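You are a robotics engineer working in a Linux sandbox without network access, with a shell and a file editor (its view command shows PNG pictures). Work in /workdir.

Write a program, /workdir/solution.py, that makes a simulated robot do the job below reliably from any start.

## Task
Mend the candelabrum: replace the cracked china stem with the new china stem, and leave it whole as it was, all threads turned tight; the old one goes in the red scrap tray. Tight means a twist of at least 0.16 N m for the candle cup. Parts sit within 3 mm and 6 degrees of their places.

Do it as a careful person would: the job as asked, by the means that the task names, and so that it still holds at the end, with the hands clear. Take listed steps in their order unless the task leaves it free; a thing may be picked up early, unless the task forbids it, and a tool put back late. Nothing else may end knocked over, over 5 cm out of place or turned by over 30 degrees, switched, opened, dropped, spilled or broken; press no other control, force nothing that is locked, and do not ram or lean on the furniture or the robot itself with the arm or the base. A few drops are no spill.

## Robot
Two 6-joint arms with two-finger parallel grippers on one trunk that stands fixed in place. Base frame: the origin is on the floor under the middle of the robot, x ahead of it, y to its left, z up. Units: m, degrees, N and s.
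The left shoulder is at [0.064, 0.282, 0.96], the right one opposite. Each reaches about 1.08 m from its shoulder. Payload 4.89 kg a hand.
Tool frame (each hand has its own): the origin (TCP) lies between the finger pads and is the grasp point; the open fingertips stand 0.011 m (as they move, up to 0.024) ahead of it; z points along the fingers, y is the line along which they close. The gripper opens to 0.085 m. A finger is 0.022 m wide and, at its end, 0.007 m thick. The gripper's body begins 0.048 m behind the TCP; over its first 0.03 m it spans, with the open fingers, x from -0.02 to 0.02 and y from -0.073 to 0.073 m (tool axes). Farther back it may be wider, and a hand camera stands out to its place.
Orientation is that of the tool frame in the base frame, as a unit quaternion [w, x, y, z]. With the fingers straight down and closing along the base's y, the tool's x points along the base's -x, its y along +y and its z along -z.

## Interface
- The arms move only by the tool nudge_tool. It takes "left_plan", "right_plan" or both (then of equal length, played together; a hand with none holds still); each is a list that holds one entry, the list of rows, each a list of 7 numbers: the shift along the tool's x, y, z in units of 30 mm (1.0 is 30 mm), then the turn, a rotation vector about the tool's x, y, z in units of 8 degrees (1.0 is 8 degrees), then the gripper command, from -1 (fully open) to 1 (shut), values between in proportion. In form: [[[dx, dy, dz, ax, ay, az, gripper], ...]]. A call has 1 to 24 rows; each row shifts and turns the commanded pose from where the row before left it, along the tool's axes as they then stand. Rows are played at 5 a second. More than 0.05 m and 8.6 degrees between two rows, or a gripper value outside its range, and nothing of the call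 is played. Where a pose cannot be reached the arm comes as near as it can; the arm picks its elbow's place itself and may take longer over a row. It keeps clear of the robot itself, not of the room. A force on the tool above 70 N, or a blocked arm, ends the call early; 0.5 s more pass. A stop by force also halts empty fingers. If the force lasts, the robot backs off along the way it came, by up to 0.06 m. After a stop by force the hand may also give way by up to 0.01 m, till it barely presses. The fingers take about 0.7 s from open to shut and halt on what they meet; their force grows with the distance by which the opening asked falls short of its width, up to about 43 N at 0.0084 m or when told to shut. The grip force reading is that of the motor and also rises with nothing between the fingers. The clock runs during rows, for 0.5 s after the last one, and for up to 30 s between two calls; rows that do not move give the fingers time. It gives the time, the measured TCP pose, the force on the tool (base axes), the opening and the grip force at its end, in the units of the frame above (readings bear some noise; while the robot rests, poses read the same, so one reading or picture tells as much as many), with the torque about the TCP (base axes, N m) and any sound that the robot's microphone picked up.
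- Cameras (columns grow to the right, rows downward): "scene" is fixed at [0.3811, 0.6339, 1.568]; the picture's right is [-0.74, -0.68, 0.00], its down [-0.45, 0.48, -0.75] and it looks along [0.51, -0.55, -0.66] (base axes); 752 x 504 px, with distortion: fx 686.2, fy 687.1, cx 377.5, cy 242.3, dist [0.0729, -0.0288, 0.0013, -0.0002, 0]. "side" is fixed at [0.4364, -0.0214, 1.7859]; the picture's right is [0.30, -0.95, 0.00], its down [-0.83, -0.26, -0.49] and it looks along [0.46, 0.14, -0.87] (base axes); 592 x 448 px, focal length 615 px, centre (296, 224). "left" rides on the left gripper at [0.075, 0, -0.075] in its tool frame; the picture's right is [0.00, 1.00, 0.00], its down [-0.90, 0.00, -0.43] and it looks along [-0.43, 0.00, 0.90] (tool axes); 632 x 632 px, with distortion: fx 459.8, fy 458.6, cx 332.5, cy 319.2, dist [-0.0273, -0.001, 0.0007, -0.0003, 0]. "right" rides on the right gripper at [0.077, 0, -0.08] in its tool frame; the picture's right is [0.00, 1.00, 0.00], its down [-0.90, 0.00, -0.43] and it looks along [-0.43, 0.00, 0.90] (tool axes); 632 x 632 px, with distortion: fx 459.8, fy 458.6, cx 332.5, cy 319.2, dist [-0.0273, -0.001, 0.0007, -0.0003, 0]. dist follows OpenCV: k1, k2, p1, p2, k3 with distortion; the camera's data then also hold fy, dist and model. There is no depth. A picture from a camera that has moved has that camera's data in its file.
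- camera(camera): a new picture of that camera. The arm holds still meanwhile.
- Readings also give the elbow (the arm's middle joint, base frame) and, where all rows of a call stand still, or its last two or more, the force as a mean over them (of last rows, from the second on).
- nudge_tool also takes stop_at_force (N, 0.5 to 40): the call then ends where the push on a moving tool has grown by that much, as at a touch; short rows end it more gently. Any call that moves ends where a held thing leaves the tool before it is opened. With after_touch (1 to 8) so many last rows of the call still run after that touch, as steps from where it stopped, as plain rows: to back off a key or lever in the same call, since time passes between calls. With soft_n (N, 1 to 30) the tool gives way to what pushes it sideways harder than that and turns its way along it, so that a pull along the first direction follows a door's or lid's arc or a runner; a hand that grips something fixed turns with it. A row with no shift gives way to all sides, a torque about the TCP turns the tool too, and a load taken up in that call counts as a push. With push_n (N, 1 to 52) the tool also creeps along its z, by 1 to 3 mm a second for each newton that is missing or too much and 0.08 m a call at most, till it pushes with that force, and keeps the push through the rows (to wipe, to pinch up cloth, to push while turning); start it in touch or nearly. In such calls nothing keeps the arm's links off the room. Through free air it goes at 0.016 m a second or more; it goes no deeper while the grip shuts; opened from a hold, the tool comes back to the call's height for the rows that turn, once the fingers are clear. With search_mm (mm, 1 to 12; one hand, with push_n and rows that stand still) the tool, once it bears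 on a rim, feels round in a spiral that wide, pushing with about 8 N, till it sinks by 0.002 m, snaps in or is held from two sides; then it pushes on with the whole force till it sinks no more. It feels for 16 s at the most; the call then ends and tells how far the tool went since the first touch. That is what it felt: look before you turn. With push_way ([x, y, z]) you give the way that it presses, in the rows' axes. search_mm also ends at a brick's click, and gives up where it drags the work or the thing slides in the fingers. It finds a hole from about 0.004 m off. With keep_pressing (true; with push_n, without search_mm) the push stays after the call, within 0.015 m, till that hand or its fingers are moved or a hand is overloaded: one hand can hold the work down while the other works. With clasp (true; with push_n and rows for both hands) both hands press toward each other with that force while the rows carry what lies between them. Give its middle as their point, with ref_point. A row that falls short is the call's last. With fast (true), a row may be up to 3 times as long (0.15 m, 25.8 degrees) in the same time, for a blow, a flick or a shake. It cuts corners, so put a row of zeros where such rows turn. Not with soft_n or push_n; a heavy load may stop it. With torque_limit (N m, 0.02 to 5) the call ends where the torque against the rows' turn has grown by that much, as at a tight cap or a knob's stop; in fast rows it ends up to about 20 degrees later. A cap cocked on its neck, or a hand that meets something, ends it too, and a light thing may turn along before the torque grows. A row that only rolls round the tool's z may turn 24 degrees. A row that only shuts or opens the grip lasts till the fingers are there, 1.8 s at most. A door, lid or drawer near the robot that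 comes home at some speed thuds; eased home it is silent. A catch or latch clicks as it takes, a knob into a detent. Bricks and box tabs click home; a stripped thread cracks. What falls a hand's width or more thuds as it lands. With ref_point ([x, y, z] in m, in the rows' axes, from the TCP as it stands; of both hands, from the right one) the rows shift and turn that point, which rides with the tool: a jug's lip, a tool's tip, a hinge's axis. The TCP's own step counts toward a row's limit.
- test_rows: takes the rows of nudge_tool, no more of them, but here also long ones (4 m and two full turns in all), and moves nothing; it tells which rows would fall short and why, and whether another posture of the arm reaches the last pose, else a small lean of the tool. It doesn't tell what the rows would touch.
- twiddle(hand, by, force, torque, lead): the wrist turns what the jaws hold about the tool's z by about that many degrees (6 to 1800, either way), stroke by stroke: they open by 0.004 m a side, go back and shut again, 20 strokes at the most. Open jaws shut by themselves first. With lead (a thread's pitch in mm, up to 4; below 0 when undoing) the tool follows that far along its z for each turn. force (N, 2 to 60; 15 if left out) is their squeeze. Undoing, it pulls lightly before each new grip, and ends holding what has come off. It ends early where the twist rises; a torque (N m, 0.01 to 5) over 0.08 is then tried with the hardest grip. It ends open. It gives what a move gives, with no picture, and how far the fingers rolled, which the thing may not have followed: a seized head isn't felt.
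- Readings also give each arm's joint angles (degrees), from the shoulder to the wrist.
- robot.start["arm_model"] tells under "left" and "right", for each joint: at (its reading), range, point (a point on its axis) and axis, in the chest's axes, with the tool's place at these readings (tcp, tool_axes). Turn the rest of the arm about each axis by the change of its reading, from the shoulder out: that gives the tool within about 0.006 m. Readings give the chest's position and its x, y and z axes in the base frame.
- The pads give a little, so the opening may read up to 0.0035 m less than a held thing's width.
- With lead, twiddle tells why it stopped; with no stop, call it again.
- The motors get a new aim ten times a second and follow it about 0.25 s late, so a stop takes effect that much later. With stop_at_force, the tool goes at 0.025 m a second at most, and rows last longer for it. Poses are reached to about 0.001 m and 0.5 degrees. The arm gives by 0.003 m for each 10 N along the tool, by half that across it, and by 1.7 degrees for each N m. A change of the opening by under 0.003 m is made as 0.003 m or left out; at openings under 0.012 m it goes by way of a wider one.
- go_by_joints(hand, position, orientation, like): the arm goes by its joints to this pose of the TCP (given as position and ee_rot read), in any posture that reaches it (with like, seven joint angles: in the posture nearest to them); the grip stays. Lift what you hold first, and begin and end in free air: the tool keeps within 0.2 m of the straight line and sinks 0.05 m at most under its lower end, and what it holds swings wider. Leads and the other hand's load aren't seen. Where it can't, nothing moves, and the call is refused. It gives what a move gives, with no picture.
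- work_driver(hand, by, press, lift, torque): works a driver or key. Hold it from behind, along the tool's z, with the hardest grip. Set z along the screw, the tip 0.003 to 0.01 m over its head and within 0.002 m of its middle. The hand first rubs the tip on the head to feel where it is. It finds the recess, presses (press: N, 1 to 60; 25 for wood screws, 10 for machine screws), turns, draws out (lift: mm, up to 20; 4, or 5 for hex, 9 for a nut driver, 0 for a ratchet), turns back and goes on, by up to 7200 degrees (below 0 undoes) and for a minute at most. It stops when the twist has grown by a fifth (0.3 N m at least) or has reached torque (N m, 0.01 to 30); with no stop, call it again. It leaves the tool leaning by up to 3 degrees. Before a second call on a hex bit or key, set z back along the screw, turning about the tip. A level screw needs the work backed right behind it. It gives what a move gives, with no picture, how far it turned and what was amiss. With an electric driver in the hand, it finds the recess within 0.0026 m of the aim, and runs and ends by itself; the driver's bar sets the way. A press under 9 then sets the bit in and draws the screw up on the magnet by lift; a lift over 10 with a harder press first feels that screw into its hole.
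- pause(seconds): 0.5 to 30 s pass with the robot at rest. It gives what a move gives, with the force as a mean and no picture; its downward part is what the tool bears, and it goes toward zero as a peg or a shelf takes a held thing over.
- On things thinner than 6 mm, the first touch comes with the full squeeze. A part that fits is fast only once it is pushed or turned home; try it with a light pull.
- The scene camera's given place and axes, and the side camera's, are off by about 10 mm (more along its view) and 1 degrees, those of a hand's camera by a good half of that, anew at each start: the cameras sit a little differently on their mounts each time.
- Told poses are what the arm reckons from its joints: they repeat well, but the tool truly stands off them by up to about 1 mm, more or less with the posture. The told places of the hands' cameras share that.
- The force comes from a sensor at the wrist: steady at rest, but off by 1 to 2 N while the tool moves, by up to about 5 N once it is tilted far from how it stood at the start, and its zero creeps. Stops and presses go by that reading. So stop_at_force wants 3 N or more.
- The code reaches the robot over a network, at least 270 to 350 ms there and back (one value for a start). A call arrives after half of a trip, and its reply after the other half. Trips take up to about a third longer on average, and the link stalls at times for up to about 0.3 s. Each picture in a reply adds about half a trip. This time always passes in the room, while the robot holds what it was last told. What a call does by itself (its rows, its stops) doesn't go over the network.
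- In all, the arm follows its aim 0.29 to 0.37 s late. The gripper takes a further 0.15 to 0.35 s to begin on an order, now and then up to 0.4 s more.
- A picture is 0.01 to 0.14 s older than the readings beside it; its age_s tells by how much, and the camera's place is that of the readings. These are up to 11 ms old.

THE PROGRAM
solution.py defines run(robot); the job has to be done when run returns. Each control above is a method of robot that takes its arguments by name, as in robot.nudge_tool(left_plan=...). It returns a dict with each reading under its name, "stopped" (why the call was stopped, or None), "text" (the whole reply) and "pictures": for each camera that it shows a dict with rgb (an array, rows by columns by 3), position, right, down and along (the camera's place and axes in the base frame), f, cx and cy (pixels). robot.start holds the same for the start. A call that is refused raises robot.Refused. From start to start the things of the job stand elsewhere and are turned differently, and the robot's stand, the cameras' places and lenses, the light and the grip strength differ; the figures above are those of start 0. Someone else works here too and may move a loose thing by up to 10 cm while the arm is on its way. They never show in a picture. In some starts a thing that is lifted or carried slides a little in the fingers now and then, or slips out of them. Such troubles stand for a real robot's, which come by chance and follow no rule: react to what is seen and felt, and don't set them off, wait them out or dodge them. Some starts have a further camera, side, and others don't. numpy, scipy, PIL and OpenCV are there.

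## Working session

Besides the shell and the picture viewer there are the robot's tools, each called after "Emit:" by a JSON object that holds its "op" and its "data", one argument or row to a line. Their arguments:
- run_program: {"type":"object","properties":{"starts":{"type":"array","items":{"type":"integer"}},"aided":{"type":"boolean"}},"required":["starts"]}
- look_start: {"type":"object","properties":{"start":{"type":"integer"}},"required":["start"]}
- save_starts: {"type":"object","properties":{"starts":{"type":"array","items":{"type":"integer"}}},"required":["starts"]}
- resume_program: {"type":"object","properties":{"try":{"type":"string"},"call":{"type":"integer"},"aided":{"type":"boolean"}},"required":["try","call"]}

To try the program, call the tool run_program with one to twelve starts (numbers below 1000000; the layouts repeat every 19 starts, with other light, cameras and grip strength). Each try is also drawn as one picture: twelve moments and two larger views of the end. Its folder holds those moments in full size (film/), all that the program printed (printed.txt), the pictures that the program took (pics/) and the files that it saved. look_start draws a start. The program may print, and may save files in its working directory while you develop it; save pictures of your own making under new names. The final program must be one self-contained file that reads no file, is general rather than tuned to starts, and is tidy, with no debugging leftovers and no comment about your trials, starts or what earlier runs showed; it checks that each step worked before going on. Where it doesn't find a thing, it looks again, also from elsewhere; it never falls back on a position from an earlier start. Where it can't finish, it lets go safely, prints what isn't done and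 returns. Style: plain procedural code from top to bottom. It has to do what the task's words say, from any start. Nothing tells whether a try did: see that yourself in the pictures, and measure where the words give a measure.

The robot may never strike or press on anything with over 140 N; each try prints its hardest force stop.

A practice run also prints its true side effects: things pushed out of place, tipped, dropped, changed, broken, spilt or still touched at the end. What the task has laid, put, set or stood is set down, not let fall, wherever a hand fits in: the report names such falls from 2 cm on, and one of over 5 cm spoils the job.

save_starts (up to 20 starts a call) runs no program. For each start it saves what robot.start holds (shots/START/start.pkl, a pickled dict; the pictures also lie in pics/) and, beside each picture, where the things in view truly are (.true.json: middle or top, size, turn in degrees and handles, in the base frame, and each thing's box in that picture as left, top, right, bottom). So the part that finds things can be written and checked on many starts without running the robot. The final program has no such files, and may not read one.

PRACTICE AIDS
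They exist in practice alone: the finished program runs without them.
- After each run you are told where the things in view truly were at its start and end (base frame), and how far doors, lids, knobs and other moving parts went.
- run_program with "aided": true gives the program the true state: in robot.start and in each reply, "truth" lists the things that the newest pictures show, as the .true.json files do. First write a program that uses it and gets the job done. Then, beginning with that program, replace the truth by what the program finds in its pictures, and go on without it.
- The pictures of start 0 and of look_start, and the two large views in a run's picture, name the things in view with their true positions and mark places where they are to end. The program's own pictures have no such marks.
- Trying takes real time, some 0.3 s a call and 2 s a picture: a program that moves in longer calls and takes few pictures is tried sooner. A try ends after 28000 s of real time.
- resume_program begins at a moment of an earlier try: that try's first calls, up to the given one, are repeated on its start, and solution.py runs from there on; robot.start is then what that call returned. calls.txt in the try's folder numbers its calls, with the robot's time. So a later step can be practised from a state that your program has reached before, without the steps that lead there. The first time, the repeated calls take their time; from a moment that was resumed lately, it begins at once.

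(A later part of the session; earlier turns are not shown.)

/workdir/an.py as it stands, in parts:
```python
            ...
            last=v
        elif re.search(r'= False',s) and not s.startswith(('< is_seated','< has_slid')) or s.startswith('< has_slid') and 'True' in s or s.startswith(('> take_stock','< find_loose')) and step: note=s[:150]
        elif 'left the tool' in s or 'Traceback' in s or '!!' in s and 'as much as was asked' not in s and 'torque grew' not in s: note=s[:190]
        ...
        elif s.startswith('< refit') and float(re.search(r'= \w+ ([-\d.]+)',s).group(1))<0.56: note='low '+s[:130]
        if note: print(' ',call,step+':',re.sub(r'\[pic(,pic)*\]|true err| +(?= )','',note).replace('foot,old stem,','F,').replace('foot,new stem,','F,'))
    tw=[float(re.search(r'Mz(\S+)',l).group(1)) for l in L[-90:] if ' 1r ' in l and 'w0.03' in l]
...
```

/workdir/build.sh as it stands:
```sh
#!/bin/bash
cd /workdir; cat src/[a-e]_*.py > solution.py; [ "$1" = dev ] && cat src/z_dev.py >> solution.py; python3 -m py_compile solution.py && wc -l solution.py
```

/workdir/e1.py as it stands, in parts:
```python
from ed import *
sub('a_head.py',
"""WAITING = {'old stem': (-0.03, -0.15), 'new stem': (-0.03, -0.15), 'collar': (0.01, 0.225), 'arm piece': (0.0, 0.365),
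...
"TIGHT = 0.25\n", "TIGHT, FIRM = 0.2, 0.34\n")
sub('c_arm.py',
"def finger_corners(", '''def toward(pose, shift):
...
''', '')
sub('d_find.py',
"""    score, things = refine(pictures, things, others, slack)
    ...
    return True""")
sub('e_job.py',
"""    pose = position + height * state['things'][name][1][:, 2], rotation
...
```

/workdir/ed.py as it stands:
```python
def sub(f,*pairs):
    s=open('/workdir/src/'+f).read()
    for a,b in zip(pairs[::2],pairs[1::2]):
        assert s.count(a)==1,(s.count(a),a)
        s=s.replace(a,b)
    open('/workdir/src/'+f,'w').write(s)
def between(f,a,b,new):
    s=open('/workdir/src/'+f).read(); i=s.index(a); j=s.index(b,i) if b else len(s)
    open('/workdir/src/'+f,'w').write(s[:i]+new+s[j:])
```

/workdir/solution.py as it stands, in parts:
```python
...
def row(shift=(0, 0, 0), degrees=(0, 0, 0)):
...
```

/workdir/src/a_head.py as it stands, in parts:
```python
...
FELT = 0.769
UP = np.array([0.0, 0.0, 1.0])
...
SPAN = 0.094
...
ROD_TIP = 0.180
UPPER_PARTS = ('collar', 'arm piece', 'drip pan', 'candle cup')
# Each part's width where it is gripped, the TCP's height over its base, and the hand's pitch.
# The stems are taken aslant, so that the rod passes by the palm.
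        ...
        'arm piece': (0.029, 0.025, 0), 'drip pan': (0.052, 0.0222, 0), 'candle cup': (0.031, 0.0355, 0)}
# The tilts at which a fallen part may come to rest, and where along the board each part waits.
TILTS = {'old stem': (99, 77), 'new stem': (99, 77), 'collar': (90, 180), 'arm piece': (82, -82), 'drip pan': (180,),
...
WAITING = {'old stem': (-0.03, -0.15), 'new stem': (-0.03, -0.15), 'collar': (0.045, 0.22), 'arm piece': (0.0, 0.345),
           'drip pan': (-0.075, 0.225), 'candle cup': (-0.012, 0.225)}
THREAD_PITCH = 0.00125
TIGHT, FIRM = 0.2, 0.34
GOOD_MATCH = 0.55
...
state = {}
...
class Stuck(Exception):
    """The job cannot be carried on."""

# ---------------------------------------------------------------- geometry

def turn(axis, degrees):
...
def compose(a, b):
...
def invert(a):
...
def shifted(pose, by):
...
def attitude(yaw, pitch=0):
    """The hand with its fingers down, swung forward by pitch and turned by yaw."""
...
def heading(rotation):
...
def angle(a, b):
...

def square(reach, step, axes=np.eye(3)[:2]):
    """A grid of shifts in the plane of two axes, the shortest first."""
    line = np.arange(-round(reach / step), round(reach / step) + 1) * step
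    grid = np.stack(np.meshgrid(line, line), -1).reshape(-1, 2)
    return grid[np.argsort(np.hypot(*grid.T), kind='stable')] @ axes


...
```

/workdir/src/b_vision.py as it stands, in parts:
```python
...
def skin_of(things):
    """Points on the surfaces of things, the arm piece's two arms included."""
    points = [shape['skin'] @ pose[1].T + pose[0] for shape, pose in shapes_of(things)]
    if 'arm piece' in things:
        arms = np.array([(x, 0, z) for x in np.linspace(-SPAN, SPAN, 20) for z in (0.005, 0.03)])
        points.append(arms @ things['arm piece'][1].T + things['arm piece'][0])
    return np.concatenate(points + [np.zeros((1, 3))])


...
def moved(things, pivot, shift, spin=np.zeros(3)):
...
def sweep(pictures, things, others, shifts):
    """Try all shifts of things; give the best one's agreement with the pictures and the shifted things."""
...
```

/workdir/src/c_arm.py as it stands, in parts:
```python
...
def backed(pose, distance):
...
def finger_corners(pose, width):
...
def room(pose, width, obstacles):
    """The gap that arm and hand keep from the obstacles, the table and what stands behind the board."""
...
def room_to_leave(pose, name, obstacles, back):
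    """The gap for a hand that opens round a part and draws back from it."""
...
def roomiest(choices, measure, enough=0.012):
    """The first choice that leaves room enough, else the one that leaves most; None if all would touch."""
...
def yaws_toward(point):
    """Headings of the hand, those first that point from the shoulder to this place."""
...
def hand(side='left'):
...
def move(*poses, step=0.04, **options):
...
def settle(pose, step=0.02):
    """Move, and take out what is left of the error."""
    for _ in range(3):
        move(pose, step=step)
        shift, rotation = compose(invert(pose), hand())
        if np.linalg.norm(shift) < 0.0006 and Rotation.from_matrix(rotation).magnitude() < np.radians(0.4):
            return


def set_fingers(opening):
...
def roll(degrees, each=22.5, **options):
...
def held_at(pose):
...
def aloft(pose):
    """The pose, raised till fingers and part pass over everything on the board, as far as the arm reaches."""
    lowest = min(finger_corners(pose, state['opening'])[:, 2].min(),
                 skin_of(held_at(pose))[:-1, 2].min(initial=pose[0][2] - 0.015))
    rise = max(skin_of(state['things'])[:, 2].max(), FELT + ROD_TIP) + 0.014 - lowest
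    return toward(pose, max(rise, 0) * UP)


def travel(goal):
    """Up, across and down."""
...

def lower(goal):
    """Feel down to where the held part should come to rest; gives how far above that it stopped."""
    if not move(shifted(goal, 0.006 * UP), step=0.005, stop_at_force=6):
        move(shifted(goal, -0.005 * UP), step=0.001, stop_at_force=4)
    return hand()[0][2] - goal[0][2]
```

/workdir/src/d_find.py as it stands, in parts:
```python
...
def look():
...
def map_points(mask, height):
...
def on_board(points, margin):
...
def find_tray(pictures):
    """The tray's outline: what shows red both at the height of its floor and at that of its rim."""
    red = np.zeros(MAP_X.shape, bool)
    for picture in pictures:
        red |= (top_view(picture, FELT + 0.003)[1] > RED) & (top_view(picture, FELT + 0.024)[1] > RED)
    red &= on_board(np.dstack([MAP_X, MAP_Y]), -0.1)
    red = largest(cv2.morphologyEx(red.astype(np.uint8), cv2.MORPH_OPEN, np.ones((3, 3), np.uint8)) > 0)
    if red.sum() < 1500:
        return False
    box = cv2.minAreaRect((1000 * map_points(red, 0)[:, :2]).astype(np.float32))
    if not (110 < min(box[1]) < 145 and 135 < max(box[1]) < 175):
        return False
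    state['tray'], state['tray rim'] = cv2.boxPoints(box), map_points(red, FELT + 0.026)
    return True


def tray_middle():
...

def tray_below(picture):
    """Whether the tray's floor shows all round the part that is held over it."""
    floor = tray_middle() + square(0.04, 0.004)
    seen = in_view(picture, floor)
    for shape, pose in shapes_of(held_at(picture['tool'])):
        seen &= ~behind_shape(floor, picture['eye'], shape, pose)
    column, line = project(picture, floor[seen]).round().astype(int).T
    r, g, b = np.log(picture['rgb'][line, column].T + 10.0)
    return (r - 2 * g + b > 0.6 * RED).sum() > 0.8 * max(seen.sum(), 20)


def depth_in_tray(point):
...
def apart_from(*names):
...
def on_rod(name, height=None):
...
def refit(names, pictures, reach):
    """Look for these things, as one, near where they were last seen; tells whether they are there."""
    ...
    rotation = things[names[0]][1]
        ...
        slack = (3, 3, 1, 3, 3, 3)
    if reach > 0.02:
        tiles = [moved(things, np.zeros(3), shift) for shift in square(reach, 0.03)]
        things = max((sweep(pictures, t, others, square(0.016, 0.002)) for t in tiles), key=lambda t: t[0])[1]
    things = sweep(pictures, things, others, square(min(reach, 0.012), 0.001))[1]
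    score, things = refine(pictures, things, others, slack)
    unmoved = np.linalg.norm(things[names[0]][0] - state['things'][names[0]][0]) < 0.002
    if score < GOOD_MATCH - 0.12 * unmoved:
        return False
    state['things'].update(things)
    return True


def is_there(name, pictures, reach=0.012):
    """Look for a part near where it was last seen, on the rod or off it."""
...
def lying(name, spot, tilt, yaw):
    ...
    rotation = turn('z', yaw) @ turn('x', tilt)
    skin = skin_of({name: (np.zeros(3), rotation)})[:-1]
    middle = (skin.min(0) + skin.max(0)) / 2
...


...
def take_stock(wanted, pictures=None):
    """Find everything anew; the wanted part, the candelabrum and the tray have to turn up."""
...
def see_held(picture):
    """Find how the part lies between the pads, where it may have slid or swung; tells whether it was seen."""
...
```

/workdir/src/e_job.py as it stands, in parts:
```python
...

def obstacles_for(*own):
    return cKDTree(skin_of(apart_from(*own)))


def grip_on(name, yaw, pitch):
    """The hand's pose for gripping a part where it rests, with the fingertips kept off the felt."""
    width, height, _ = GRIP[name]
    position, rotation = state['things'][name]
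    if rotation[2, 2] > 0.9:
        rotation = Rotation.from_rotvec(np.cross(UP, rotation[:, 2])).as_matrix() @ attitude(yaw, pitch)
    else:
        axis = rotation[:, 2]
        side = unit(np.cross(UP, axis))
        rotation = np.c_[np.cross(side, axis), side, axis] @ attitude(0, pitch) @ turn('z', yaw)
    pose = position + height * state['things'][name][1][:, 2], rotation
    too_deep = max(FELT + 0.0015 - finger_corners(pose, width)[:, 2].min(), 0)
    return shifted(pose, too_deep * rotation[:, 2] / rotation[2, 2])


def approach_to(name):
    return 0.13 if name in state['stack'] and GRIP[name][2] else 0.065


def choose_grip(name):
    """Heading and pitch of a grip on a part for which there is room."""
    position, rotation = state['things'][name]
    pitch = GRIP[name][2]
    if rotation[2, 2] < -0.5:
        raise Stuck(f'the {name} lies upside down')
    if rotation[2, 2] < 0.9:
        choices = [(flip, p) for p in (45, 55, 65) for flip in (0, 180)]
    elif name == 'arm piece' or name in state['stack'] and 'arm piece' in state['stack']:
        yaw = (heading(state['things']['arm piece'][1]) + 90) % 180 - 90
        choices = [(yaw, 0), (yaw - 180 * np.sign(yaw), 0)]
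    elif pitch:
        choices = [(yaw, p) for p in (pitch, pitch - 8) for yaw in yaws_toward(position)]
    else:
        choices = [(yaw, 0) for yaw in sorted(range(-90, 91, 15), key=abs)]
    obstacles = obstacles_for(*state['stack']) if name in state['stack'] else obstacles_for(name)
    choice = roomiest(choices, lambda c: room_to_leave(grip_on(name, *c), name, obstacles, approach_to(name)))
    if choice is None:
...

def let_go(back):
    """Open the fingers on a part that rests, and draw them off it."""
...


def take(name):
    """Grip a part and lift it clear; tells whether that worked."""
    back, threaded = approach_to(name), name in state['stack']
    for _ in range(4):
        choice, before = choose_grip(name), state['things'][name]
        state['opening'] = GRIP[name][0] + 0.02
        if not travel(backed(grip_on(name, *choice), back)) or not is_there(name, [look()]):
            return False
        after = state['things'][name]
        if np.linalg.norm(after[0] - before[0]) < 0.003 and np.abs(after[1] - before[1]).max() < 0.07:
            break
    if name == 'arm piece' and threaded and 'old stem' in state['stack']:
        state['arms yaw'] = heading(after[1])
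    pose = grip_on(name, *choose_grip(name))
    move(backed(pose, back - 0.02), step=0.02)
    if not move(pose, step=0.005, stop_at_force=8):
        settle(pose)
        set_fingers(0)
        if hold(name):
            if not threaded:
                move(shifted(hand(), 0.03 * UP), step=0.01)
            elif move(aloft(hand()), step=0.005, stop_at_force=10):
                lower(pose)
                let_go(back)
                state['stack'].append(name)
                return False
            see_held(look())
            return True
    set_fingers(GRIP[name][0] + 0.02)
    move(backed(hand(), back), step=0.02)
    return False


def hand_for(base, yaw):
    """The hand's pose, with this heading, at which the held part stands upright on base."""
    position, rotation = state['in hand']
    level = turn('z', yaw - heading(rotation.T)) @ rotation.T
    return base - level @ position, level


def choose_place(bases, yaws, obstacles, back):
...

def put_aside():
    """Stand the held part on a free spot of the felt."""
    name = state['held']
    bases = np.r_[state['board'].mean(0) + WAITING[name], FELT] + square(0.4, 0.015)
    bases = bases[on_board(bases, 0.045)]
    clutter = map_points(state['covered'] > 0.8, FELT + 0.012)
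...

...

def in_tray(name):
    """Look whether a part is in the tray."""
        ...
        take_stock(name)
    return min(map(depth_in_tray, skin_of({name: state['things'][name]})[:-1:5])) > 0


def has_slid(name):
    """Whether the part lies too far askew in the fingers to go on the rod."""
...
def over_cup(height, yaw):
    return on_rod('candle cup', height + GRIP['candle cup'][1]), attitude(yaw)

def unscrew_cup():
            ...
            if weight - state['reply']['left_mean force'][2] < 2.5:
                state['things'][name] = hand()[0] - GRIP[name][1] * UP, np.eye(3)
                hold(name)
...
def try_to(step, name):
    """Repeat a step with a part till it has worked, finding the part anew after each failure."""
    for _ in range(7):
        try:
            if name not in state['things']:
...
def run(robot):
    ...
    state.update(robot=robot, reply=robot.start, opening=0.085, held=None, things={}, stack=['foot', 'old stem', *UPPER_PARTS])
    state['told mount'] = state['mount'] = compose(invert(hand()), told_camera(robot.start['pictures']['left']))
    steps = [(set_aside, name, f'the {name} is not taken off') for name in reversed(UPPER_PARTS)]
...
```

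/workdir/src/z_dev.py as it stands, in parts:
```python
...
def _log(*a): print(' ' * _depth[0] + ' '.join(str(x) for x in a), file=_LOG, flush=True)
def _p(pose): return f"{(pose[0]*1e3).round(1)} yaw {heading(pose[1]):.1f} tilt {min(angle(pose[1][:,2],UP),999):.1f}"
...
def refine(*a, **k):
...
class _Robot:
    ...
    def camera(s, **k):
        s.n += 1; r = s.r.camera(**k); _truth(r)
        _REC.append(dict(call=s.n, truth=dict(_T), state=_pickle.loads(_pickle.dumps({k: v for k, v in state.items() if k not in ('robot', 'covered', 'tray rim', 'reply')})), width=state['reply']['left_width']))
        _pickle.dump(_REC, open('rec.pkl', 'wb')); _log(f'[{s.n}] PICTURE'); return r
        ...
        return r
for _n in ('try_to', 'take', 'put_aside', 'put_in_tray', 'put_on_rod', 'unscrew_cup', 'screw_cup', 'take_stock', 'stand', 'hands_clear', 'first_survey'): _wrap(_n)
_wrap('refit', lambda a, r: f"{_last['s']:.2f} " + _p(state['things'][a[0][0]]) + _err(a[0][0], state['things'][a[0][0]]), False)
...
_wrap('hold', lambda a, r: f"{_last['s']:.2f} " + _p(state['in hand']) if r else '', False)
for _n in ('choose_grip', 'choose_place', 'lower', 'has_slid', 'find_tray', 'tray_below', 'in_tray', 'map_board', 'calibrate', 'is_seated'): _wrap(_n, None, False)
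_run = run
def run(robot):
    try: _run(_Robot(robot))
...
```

```bash
cd /workdir && cp -r src src_015 && cat > e2.py <<'E'
from ed import *
between('a_head.py', "# Each part's width where", "# The tilts at which",
'''# Where each part is gripped: its width and height there, how far ahead of the TCP that lies, and the hand's pitch.
# The stems are taken aslant, so that the rod passes by the palm.
GRIP = {'old stem': (0.029, 0.074, 0, 40), 'new stem': (0.029, 0.074, 0, 40), 'collar': (0.036, 0.008, 0.0165, 0),
        'arm piece': (0.029, 0.013, 0.012, 0), 'drip pan': (0.052, 0.0097, 0.0125, 0), 'candle cup': (0.031, 0.028, 0.0075, 0)}
CUP_HOLD = sum(GRIP['candle cup'][1:3])
''')
sub('a_head.py', "def square(", '''def difference(a, b):
    """The distance and the angle between two poses."""
    return np.linalg.norm(a[0] - b[0]), np.degrees(Rotation.from_matrix(a[1].T @ b[1]).magnitude())


def square(''')
sub('b_vision.py', "    return np.concatenate(points + [np.zeros((1, 3))])", "    return np.concatenate(points + [np.zeros((0, 3))])")
sub('c_arm.py',
"""        shift, rotation = compose(invert(pose), hand())
        if np.linalg.norm(shift) < 0.0006 and Rotation.from_matrix(rotation).magnitude() < np.radians(0.4):
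""", """        off, askew = difference(pose, hand())
        if off < 0.0006 and askew < 0.4:
""",
"""    lowest = min(finger_corners(pose, state['opening'])[:, 2].min(),
                 skin_of(held_at(pose))[:-1, 2].min(initial=pose[0][2] - 0.015))
    rise = max(skin_of(state['things'])[:, 2].max(), FELT + ROD_TIP) + 0.014 - lowest
""", """    lowest = np.r_[finger_corners(pose, state['opening']), skin_of(held_at(pose))][:, 2].min()
    rise = skin_of(state['things'])[:, 2].max(initial=FELT + ROD_TIP) + 0.02 - lowest
""",
'''def lower(goal):
    """Feel down to where the held part should come to rest; gives how far above that it stopped."""
    if not move(shifted(goal, 0.006 * UP), step=0.005, stop_at_force=6):
        move(shifted(goal, -0.005 * UP), step=0.001, stop_at_force=4)
''', '''def lower(goal, **options):
    """Feel down to where the held part should come to rest; gives how far above that it stopped."""
    if not move(shifted(goal, 0.006 * UP), step=0.004, stop_at_force=8, **options):
        move(shifted(goal, -0.005 * UP), step=0.001, stop_at_force=5, **options)
''')
sub('d_find.py',
"    state['tray'], state['tray rim'] = cv2.boxPoints(box), map_points(red, FELT + 0.026)\n", "    state['tray'] = cv2.boxPoints(box)\n",
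"def tray_below(", '''def tray_rim():
    corners = np.c_[state['tray'] / 1000, np.full(4, FELT + 0.02)]
    return np.linspace(corners, np.roll(corners, 1, 0), 20).reshape(-1, 3)


def tray_below(''',
"""    if reach > 0.02:
        tiles = [moved(things, np.zeros(3), shift) for shift in square(reach, 0.03)]
        things = max((sweep(pictures, t, others, square(0.016, 0.002)) for t in tiles), key=lambda t: t[0])[1]
    things = sweep(pictures, things, others, square(min(reach, 0.012), 0.001))[1]
    score, things = refine(pictures, things, others, slack)
    unmoved = np.linalg.norm(things[names[0]][0] - state['things'][names[0]][0]) < 0.002
    if score < GOOD_MATCH - 0.12 * unmoved:
        return False
    state['things'].update(things)
    return True
""", """    guess = things
    if reach > 0.02:
        tiles = [moved(things, np.zeros(3), shift) for shift in square(reach, 0.03)]
        guess = max((sweep(pictures, t, others, square(0.016, 0.002)) for t in tiles), key=lambda t: t[0])[1]
    guess = sweep(pictures, guess, others, square(min(reach, 0.012), 0.001))[1]
    score, found = max((refine(pictures, start, others, slack) for start in (things, guess)), key=lambda t: t[0])
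    unmoved = difference(found[names[0]], things[names[0]])[0] < 0.002
    if score < GOOD_MATCH - 0.1 * unmoved:
        return False
    state['things'].update(found)
    return True
""",
"skin_of({name: (np.zeros(3), rotation)})[:-1]", "skin_of({name: (np.zeros(3), rotation)})")
between('e_job.py', "def obstacles_for(", "def let_go(", '''def obstacles_for(*own):
    return cKDTree(np.r_[skin_of(apart_from(*own)), tray_rim()])


def grips(name):
    """Poses of the hand for gripping a part where it rests, the better ones first."""
    width, height, ahead, pitch = GRIP[name]
    position, rotation = state['things'][name]
    axis = rotation[:, 2]
    tilt, spots = angle(axis, UP), [position + height * axis]
    if tilt < 25:
        if name == 'arm piece' or name in state['stack'] and 'arm piece' in state['stack']:
            yaw = (heading(state['things']['arm piece'][1]) + 90) % 180 - 90
            choices = [(yaw, 0), (yaw + 180, 0)]
        elif pitch:
            choices = [(yaw, p) for p in (pitch, pitch - 8) for yaw in yaws_toward(position)]
        else:
            choices = [(yaw, 0) for yaw in sorted(range(-90, 91, 15), key=abs)]
        attitudes = [Rotation.from_rotvec(np.cross(UP, axis)).as_matrix() @ attitude(*c) for c in choices]
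    else:
        # A fallen part is gripped from as near its top end as may be, so that it can be stood up.
        yaws = yaws_toward(position) if tilt > 165 else [np.degrees(np.arctan2(axis[1], axis[0]))]
        attitudes = [a for lean in np.arange(min(tilt - 40, 65), -21, -8) for yaw in yaws
                     for a in (attitude(yaw, -lean), attitude(yaw + 180, lean))]
        if name == 'arm piece':
            spots = [position + rotation @ (x, 0, 0.044) for x in (-SPAN, SPAN)]
    poses = [(spot - ahead * a[:, 2], a) for a in attitudes for spot in spots]
    return [shifted(p, max(FELT + 0.0015 - finger_corners(p, width)[:, 2].min(), 0) * UP) for p in poses]


def approach_to(name):
    return 0.13 if name in state['stack'] and GRIP[name][3] else 0.065


def choose_grip(name):
    """A grip for which there is room; those like one that has failed come last."""
    def failures(pose):
        return sum(np.less(difference(pose, failed), (0.01, 20)).all() for failed in state['failed grips'])

    obstacles = obstacles_for(*state['stack']) if name in state['stack'] else obstacles_for(name)
    pose = roomiest(sorted(grips(name), key=failures), lambda p: room_to_leave(p, name, obstacles, approach_to(name)))
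    if pose is None:
        raise Stuck(f'there is no room to grip the {name}')
    return pose


def hold(name):
    """Note that the shut fingers hold this part, and how; tells whether they do."""
    if abs(state['reply']['left_width'] - GRIP[name][0]) > 0.008:
        return False
    picture = look()
    guess = sweep([picture], {name: state['things'].pop(name)}, {}, square(0.002, 0.0005))[1]
    found = refine([picture], guess, {}, (2, 2, 0.5, 1, 1, 1))[1]
    state['held'], state['in hand'] = name, compose(invert(picture['tool']), found[name])
    if name in state['stack']:
        state['stack'].remove(name)
    return True


''')
between('e_job.py', "def take(", "def in_tray(", '''def take(name):
    """Grip a part and lift it clear; tells whether that worked."""
    back, threaded = approach_to(name), name in state['stack']
    pose = choose_grip(name)
    state['opening'] = GRIP[name][0] + 0.02
    for _ in range(4):
        if not travel(backed(pose, back)) or not is_there(name, [look()]):
            return False
        planned, pose = pose, choose_grip(name)
        if np.less(difference(planned, pose), (0.004, 5)).all():
            break
    else:
        travel(backed(pose, back))
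    if name == 'arm piece' and threaded and 'old stem' in state['stack']:
        state['arms yaw'] = heading(state['things'][name][1])
    move(backed(pose, back - 0.02), step=0.02)
    if not move(pose, step=0.005, stop_at_force=8):
        settle(pose)
        set_fingers(0)
        if hold(name):
            if not threaded:
                move(shifted(hand(), 0.03 * UP), step=0.01)
            elif not slide_off():
                return False
            see_held(look())
            return True
    state['failed grips'].append(pose)
    set_fingers(GRIP[name][0] + 0.02)
    move(backed(hand(), back), step=0.02)
    return False


def slide_off():
    """Draw the held part up off the rod; where it will not come, put it back and tell so."""
    for aside in ASIDE:
        move(shifted(hand(), aside), step=0.003)
        if not move(aloft(hand()), step=0.004, stop_at_force=10, soft_n=2):
            return True
        move(shifted(hand(), -0.003 * UP), step=0.003)
    slide_home()
    return False


def slide_home():
    """Lower the held part along the rod, easing it where it catches, and let go; tells whether it reached its seat."""
    name, yaw = state['held'], heading(hand()[1])
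    for aside in ASIDE * 2:
        base = held_at(hand())[name][0] + aside
        if aside.any():
            move(hand_for(base + 0.003 * UP, yaw), step=0.003)
        if lower(hand_for(np.r_[base[:2], on_rod(name)[2]], yaw), soft_n=2) < 0.003:
            state['stack'].append(name)
            let_go(approach_to(name))
            state['things'][name] = on_rod(name), turn('z', heading(state['things'][name][1]))
            return True
        see_held(look())
    return False


def hand_for(base, yaw, tilt=0):
    """The hand's pose, with this heading, at which the held part rests on base, upright or so far tilted."""
    level = turn('z', yaw - heading(state['in hand'][1].T)) @ state['in hand'][1].T
    pose = np.zeros(3), min((level @ turn('y', t) for t in (tilt, -tilt)), key=lambda r: r[2, 2])
    skin = skin_of(held_at(pose))
    lowest = np.r_[skin, finger_corners(pose, GRIP[state['held']][0])][:, 2].min()
    return shifted(pose, base - np.r_[(skin.min(0) + skin.max(0))[:2] / 2, lowest])


def choose_place(bases, yaws, tilt, obstacles):
    """The first of these places and headings that leaves room for the held part and the opening hand."""
    def gap(place):
        pose = hand_for(*place)
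        for_hand = room_to_leave(pose, state['held'], obstacles, 0.065)
        return min(for_hand, obstacles.query(skin_of(held_at(pose)))[0].min()) if for_hand > 0 else for_hand

    return roomiest(((base, yaw, tilt) for base in bases for yaw in yaws), gap)


def hover(place):
    """Bring the held part just over a place and see how it lies in the fingers; gives the picture."""
    travel(shifted(hand_for(*place), 0.035 * UP))
    picture = look()
    see_held(picture)
    return picture


def set_down(place):
    """Lower the hovering part onto its place and let go; tells whether it came down there."""
    name, (base, _, tilt) = state['held'], place
    for _ in range(3):
        move(shifted(hand_for(*place), 0.02 * UP), step=0.01)
        lower(hand_for(*place))
        see_held(look())
        goal = hand_for(*place)
        if hand()[0][2] < goal[0][2] + 0.004 and difference(hand(), goal)[1] < 5:
            let_go(0.065)
            position, rotation = state['things'].pop(name)
            if not tilt:
                state['things'][name] = np.r_[position[:2], base[2]], turn('z', heading(rotation))
            return True
        move(shifted(hand(), 0.02 * UP), step=0.01)
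    return False


def put_aside():
    """Set the held part on a free spot of the felt: upright if the grip allows, else as near to it as will settle well."""
    name = state['held']
    bases = np.r_[state['board'].mean(0) + WAITING[name], FELT] + square(0.4, 0.02)
    bases = bases[on_board(bases, 0.045) & [depth_in_tray(base) < 0 for base in bases]]
    obstacles = cKDTree(np.r_[obstacles_for().data, map_points(state['covered'] > 0.8, FELT + 0.012)])
    bases = bases[obstacles.query(bases + 0.012 * UP)[0] > 0.035]
    aslant = angle(state['in hand'][1][:, 2], -UP) > 20
    for tilt in (0, 30, 50, 70, 90) if name in ('collar', 'drip pan') else (0, 90):
        yaws = sorted(range(-150, 151, 30) if aslant else range(-90, 91, 45), key=abs)
        if tilt:
            yaws.sort(key=lambda yaw: held_at(hand_for(bases[0], yaw, tilt))[name][1][0, 2])
        for _ in range(3):
            place = choose_place(bases, yaws, tilt, obstacles)
            if place is None:
                break
            hover(place)
            if set_down(place):
                if not is_there(name, [look()]):
                    take_stock(name)
                return
            bases = bases[np.linalg.norm(bases - place[0], axis=1) > 0.05]
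    raise Stuck(f'the {name} could not be set down')


def put_in_tray():
    """Set the held part in the tray; if that has been moved, set the part aside and find the tray anew."""
    name, bases = state['held'], tray_middle() + square(0.015, 0.015)
    place = (choose_place(bases, yaws_toward(bases[0]), 0, obstacles_for())
             or choose_place(bases, yaws_toward(bases[0]), 90, obstacles_for()))
    if place is None or not tray_below(hover(place)) or not set_down(place):
        put_aside()
        take_stock(name)
    elif name not in state['things']:
        take_stock(name)


''')
sub('e_job.py', "skin_of({name: state['things'][name]})[:-1:5]", "skin_of({name: state['things'][name]})[::5]")
between('e_job.py', "def has_slid(", "# ------------------------------------------", '''def well_held():
    """Whether the part lies in the fingers so that it can go on the rod."""
    name, (position, rotation) = state['held'], state['in hand']
    _, height, ahead, pitch = GRIP[name]
    off = position + height * rotation[:, 2] - ahead * UP
    askew = angle(rotation[:, 2], turn('y', pitch) @ -UP)
    if name == 'candle cup':
        return askew < 2.5 and np.hypot(off[0], off[1]) < 0.002 and abs(off[2]) < 0.005
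    return askew < 13 and np.linalg.norm(off) < 0.008


def rod_heading(name):
    """The hand's heading for putting the held part on the rod; None if there is no room."""
    if name == 'arm piece':
        yaw = (state['arms yaw'] + heading(state['in hand'][1].T) + 90) % 180 - 90
        yaws = yaw, yaw + 180
    elif name == 'drip pan':
        yaws = [(state['arms yaw'] + 90) % 180 - 90]
    else:
        yaws = yaws_toward(on_rod(name))[:15] if GRIP[name][3] else [135 if name == 'candle cup' else 0]
    place = choose_place([on_rod(name)], yaws, 0, obstacles_for(*state['stack']))
    return place and place[1]


def put_on_rod():
    """Thread the held part on the rod and lower it to its seat; the cup stays held on the rod's tip."""
    name = state['held']
    for aside in ASIDE[:1] + ASIDE:
        yaw = rod_heading(name) if well_held() else None
        if yaw is None:
            return False
        travel(aloft(hand_for(on_rod(name, ROD_TIP + 0.015), yaw)))
        picture, before = look(), on_rod(name)
        if not see_held(picture) or not (refit(state['stack'], [picture], 0.006) or refit(state['stack'], [picture], 0.1)):
            return False
        if np.linalg.norm(on_rod(name) - before) > 0.005 or not well_held():
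            continue
        settle(hand_for(on_rod(name, ROD_TIP + 0.004) + 2 * aside, yaw))
        move(shifted(hand(), -0.014 * UP), step=0.001, stop_at_force=10, soft_n=2)
        sunk = on_rod(name, ROD_TIP)[2] - held_at(hand())[name][0][2]
        if name == 'candle cup' and 0.0035 < sunk < 0.0085:
            return True
        if name != 'candle cup' and sunk > 0.007 and slide_home():
            return True
        move(aloft(hand()), step=0.004, soft_n=2)
    return False


''')
sub('e_job.py', "on_rod('candle cup', height + GRIP['candle cup'][1])", "on_rod('candle cup', height + CUP_HOLD)",
"hand()[0] - GRIP[name][1] * UP, np.eye(3)", "hand()[0] - CUP_HOLD * UP, np.eye(3)",
"""        put_aside()
        if not is_there(name, [look()]):
            take_stock(name)
    return name not in state['stack']""", """        put_aside()
    return name not in state['stack']""",
"""        put_aside()
        if not is_there(name, [look()]):
            take_stock(name)
        return False
    if name == 'candle cup':""", """        put_aside()
        return False
    if name == 'candle cup':""",
"    for _ in range(7):\n", "    for _ in range(10):\n",
"    state['told mount'] =", "    state['failed grips'] = []\n    state['told mount'] =")
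sub('a_head.py', "THREAD_PITCH =", "# Small sideways shifts that ease a part which catches on the rod.\nASIDE = list(0.0008 * np.array([(0, 0, 0), (1, 0, 0), (-1, 0, 0), (0, 1, 0), (0, -1, 0)]))\nTHREAD_PITCH =")
sub('z_dev.py', "'stand',", "'set_down', 'slide_home', 'slide_off',", "'has_slid'", "'well_held'")
E
python3 e2.py && ./build.sh dev && python3 - <<'E'
from off import *
# check well_held sign
R=attitude(0,40).T
print(R[:,2], turn('y',40)@-UP, turn('y',-40)@-UP)
E
for d in runs/015*; do awk '/> try_to fit_on candle cup/{f=1} f' $d/log.txt | grep -B1 -A0 "< put_on_rod = True" | head -1 | cut -c1-90; awk '/> try_to fit_on candle cup/{f=1} /> screw_cup/{f=0} f' $d/log.txt | grep "see_held" | tail -1 | cut -c1-70; done
```

```text
1362 solution.py
[-0.6428  0.     -0.766 ] [-0.6428  0.     -0.766 ] [ 0.6428  0.     -0.766 ]
  [322] t658.8 15r [857.5 265.8 980.7] y135.0 p0.8 F[-0.2, 1.1, -0.5] Mz-0.02 w0.0308 !! s
  < see_held pic = True 0.78 [-0.3 -0.4 35.3] yaw 134.8 tilt 179.4 tru
  [416] t883.8 15r [763.6 204.2 981.8] y135.1 p0.3 F[-1.4, -1.5, 1.7] Mz-0.02 w0.0308 !! s
  < see_held pic = True 0.75 [-1.1  0.7 35.1] yaw 164.8 tilt 180.0 tru
  [352] t771.1 15r [797.8 253.6 982.5] y134.8 p0.6 F[1.7, 1.1, -0.8] Mz0.0 w0.0313 !! stop
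  < see_held pic = True 0.76 [-1.2  0.5 35.8] yaw 135.0 tilt 179.4 tru
  [267] t597.2 16r [813.6 260.3 979.7] y135.0 p0.8 F[-1.3, -0.3, 0.7] Mz0.0 w0.0308 !! sto
  < see_held pic = True 0.78 [-0.6  0.6 35.3] yaw 149.6 tilt 179.4 tru
  [323] t703.0 15r [697.8 260.2 979.9] y135.0 p0.3 F[0.3, 0.9, 0.6] Mz0.02 w0.0308 !! stop
  < see_held pic = True 0.83 [-1.   0.7 35.5] yaw 135.2 tilt 179.9 tru
  [279] t572.0 16r [872.6 296.4 980.3] y135.0 p0.3 F[-1.9, -0.9, 0.6] Mz0.0 w0.0312 !! sto
  < see_held pic = True 0.76 [-0.3  0.5 36.1] yaw 135.3 tilt 179.7 tru
  [389] t798.8 16r [876.2 116.5 979.6] y134.9 p0.8 F[1.7, -2.2, -0.7] Mz0.02 w0.0308 !! st
  < see_held pic = True 0.77 [-0.1  0.2 35.5] yaw 134.6 tilt 179.4 tru
  [291] t610.1 15r [821.9 121.7 981.7] y135.0 p0.6 F[-0.3, 1.0, -0.7] Mz-0.03 w0.0309 !! s
  < see_held pic = True 0.78 [-0.5 -0.4 35.5] yaw 134.9 tilt 179.4 tru
  [337] t684.3 16r [750.3 208.  980.5] y134.8 p0.2 F[-0.5, 1.1, 0.9] Mz0.01 w0.0307 !! sto
  < see_held pic = True 0.74 [-0.2 -0.3 36.1] yaw 134.8 tilt 179.5 tru
  [278] t571.0 16r [856.4 254.6 980.1] y134.7 p0.4 F[-1.2, 0.5, 0.9] Mz-0.02 w0.0314 !! st
  < see_held pic = True 0.80 [-0.5 -0.3 35.8] yaw 134.8 tilt 179.7 tru
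```

```bash
cd /workdir && python3 - <<'E'
from ed import *
sub('e_job.py', "0.0035 < sunk < 0.0085", "0.003 < sunk < 0.0085")
sub('z_dev.py', "_run = run\n", '''_HAZARD = 0.0
_rng = [None]; _play = play
def play(rows, side='left', **options):
    if _rng[0] is None: _rng[0] = np.random.default_rng(int(state['robot'].start['pictures']['left']['rgb'].sum()))
    free = state['held'] and ('stop_at_force' not in options or options['stop_at_force'] == 10 and rows[0][2] < 0) and len(rows) > 5 and 'torque_limit' not in options
    if free and _rng[0].random() < _HAZARD * min(len(rows), 25):
        k = int(_rng[0].integers(2, len(rows) - 1)); name = state['held']
        if _play(rows[:k], side, **options): return True
        _log(f'DROP {name} from', _p(held_at(hand())[name]))
        state['held'] = None; state['opening'] = GRIP[name][0] + 0.008
        _play([r[:6] + row()[6:] for r in rows[k:k + 2]] + [row()] * 2, side)
        raise Slipped
    return _play(rows, side, **options)
_run = run
''', "if k not in ('robot', 'covered', 'tray rim', 'reply')", "if k not in ('robot', 'covered', 'reply')")
s=open('an.py').read()
s=s.replace("'< has_slid')) or s.startswith('< has_slid') and 'True' in s or","'< has_slid')) or s.startswith(('DROP','Stopped')) or")
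s=s.replace("        if note:","        if s.startswith('> put_on_rod'): n=0\n        if s.startswith('< refit') and ' 0.006 ' in s: n+=1\n        if s.startswith('< put_on_rod') and n>1: note=f'{n} entries '+s\n        if note:")
open('an.py','w').write(s)
E
./build.sh dev; sed -i 's/^_HAZARD = 0.0/_HAZARD = 0.006/' solution.py
```

```text
1375 solution.py
```

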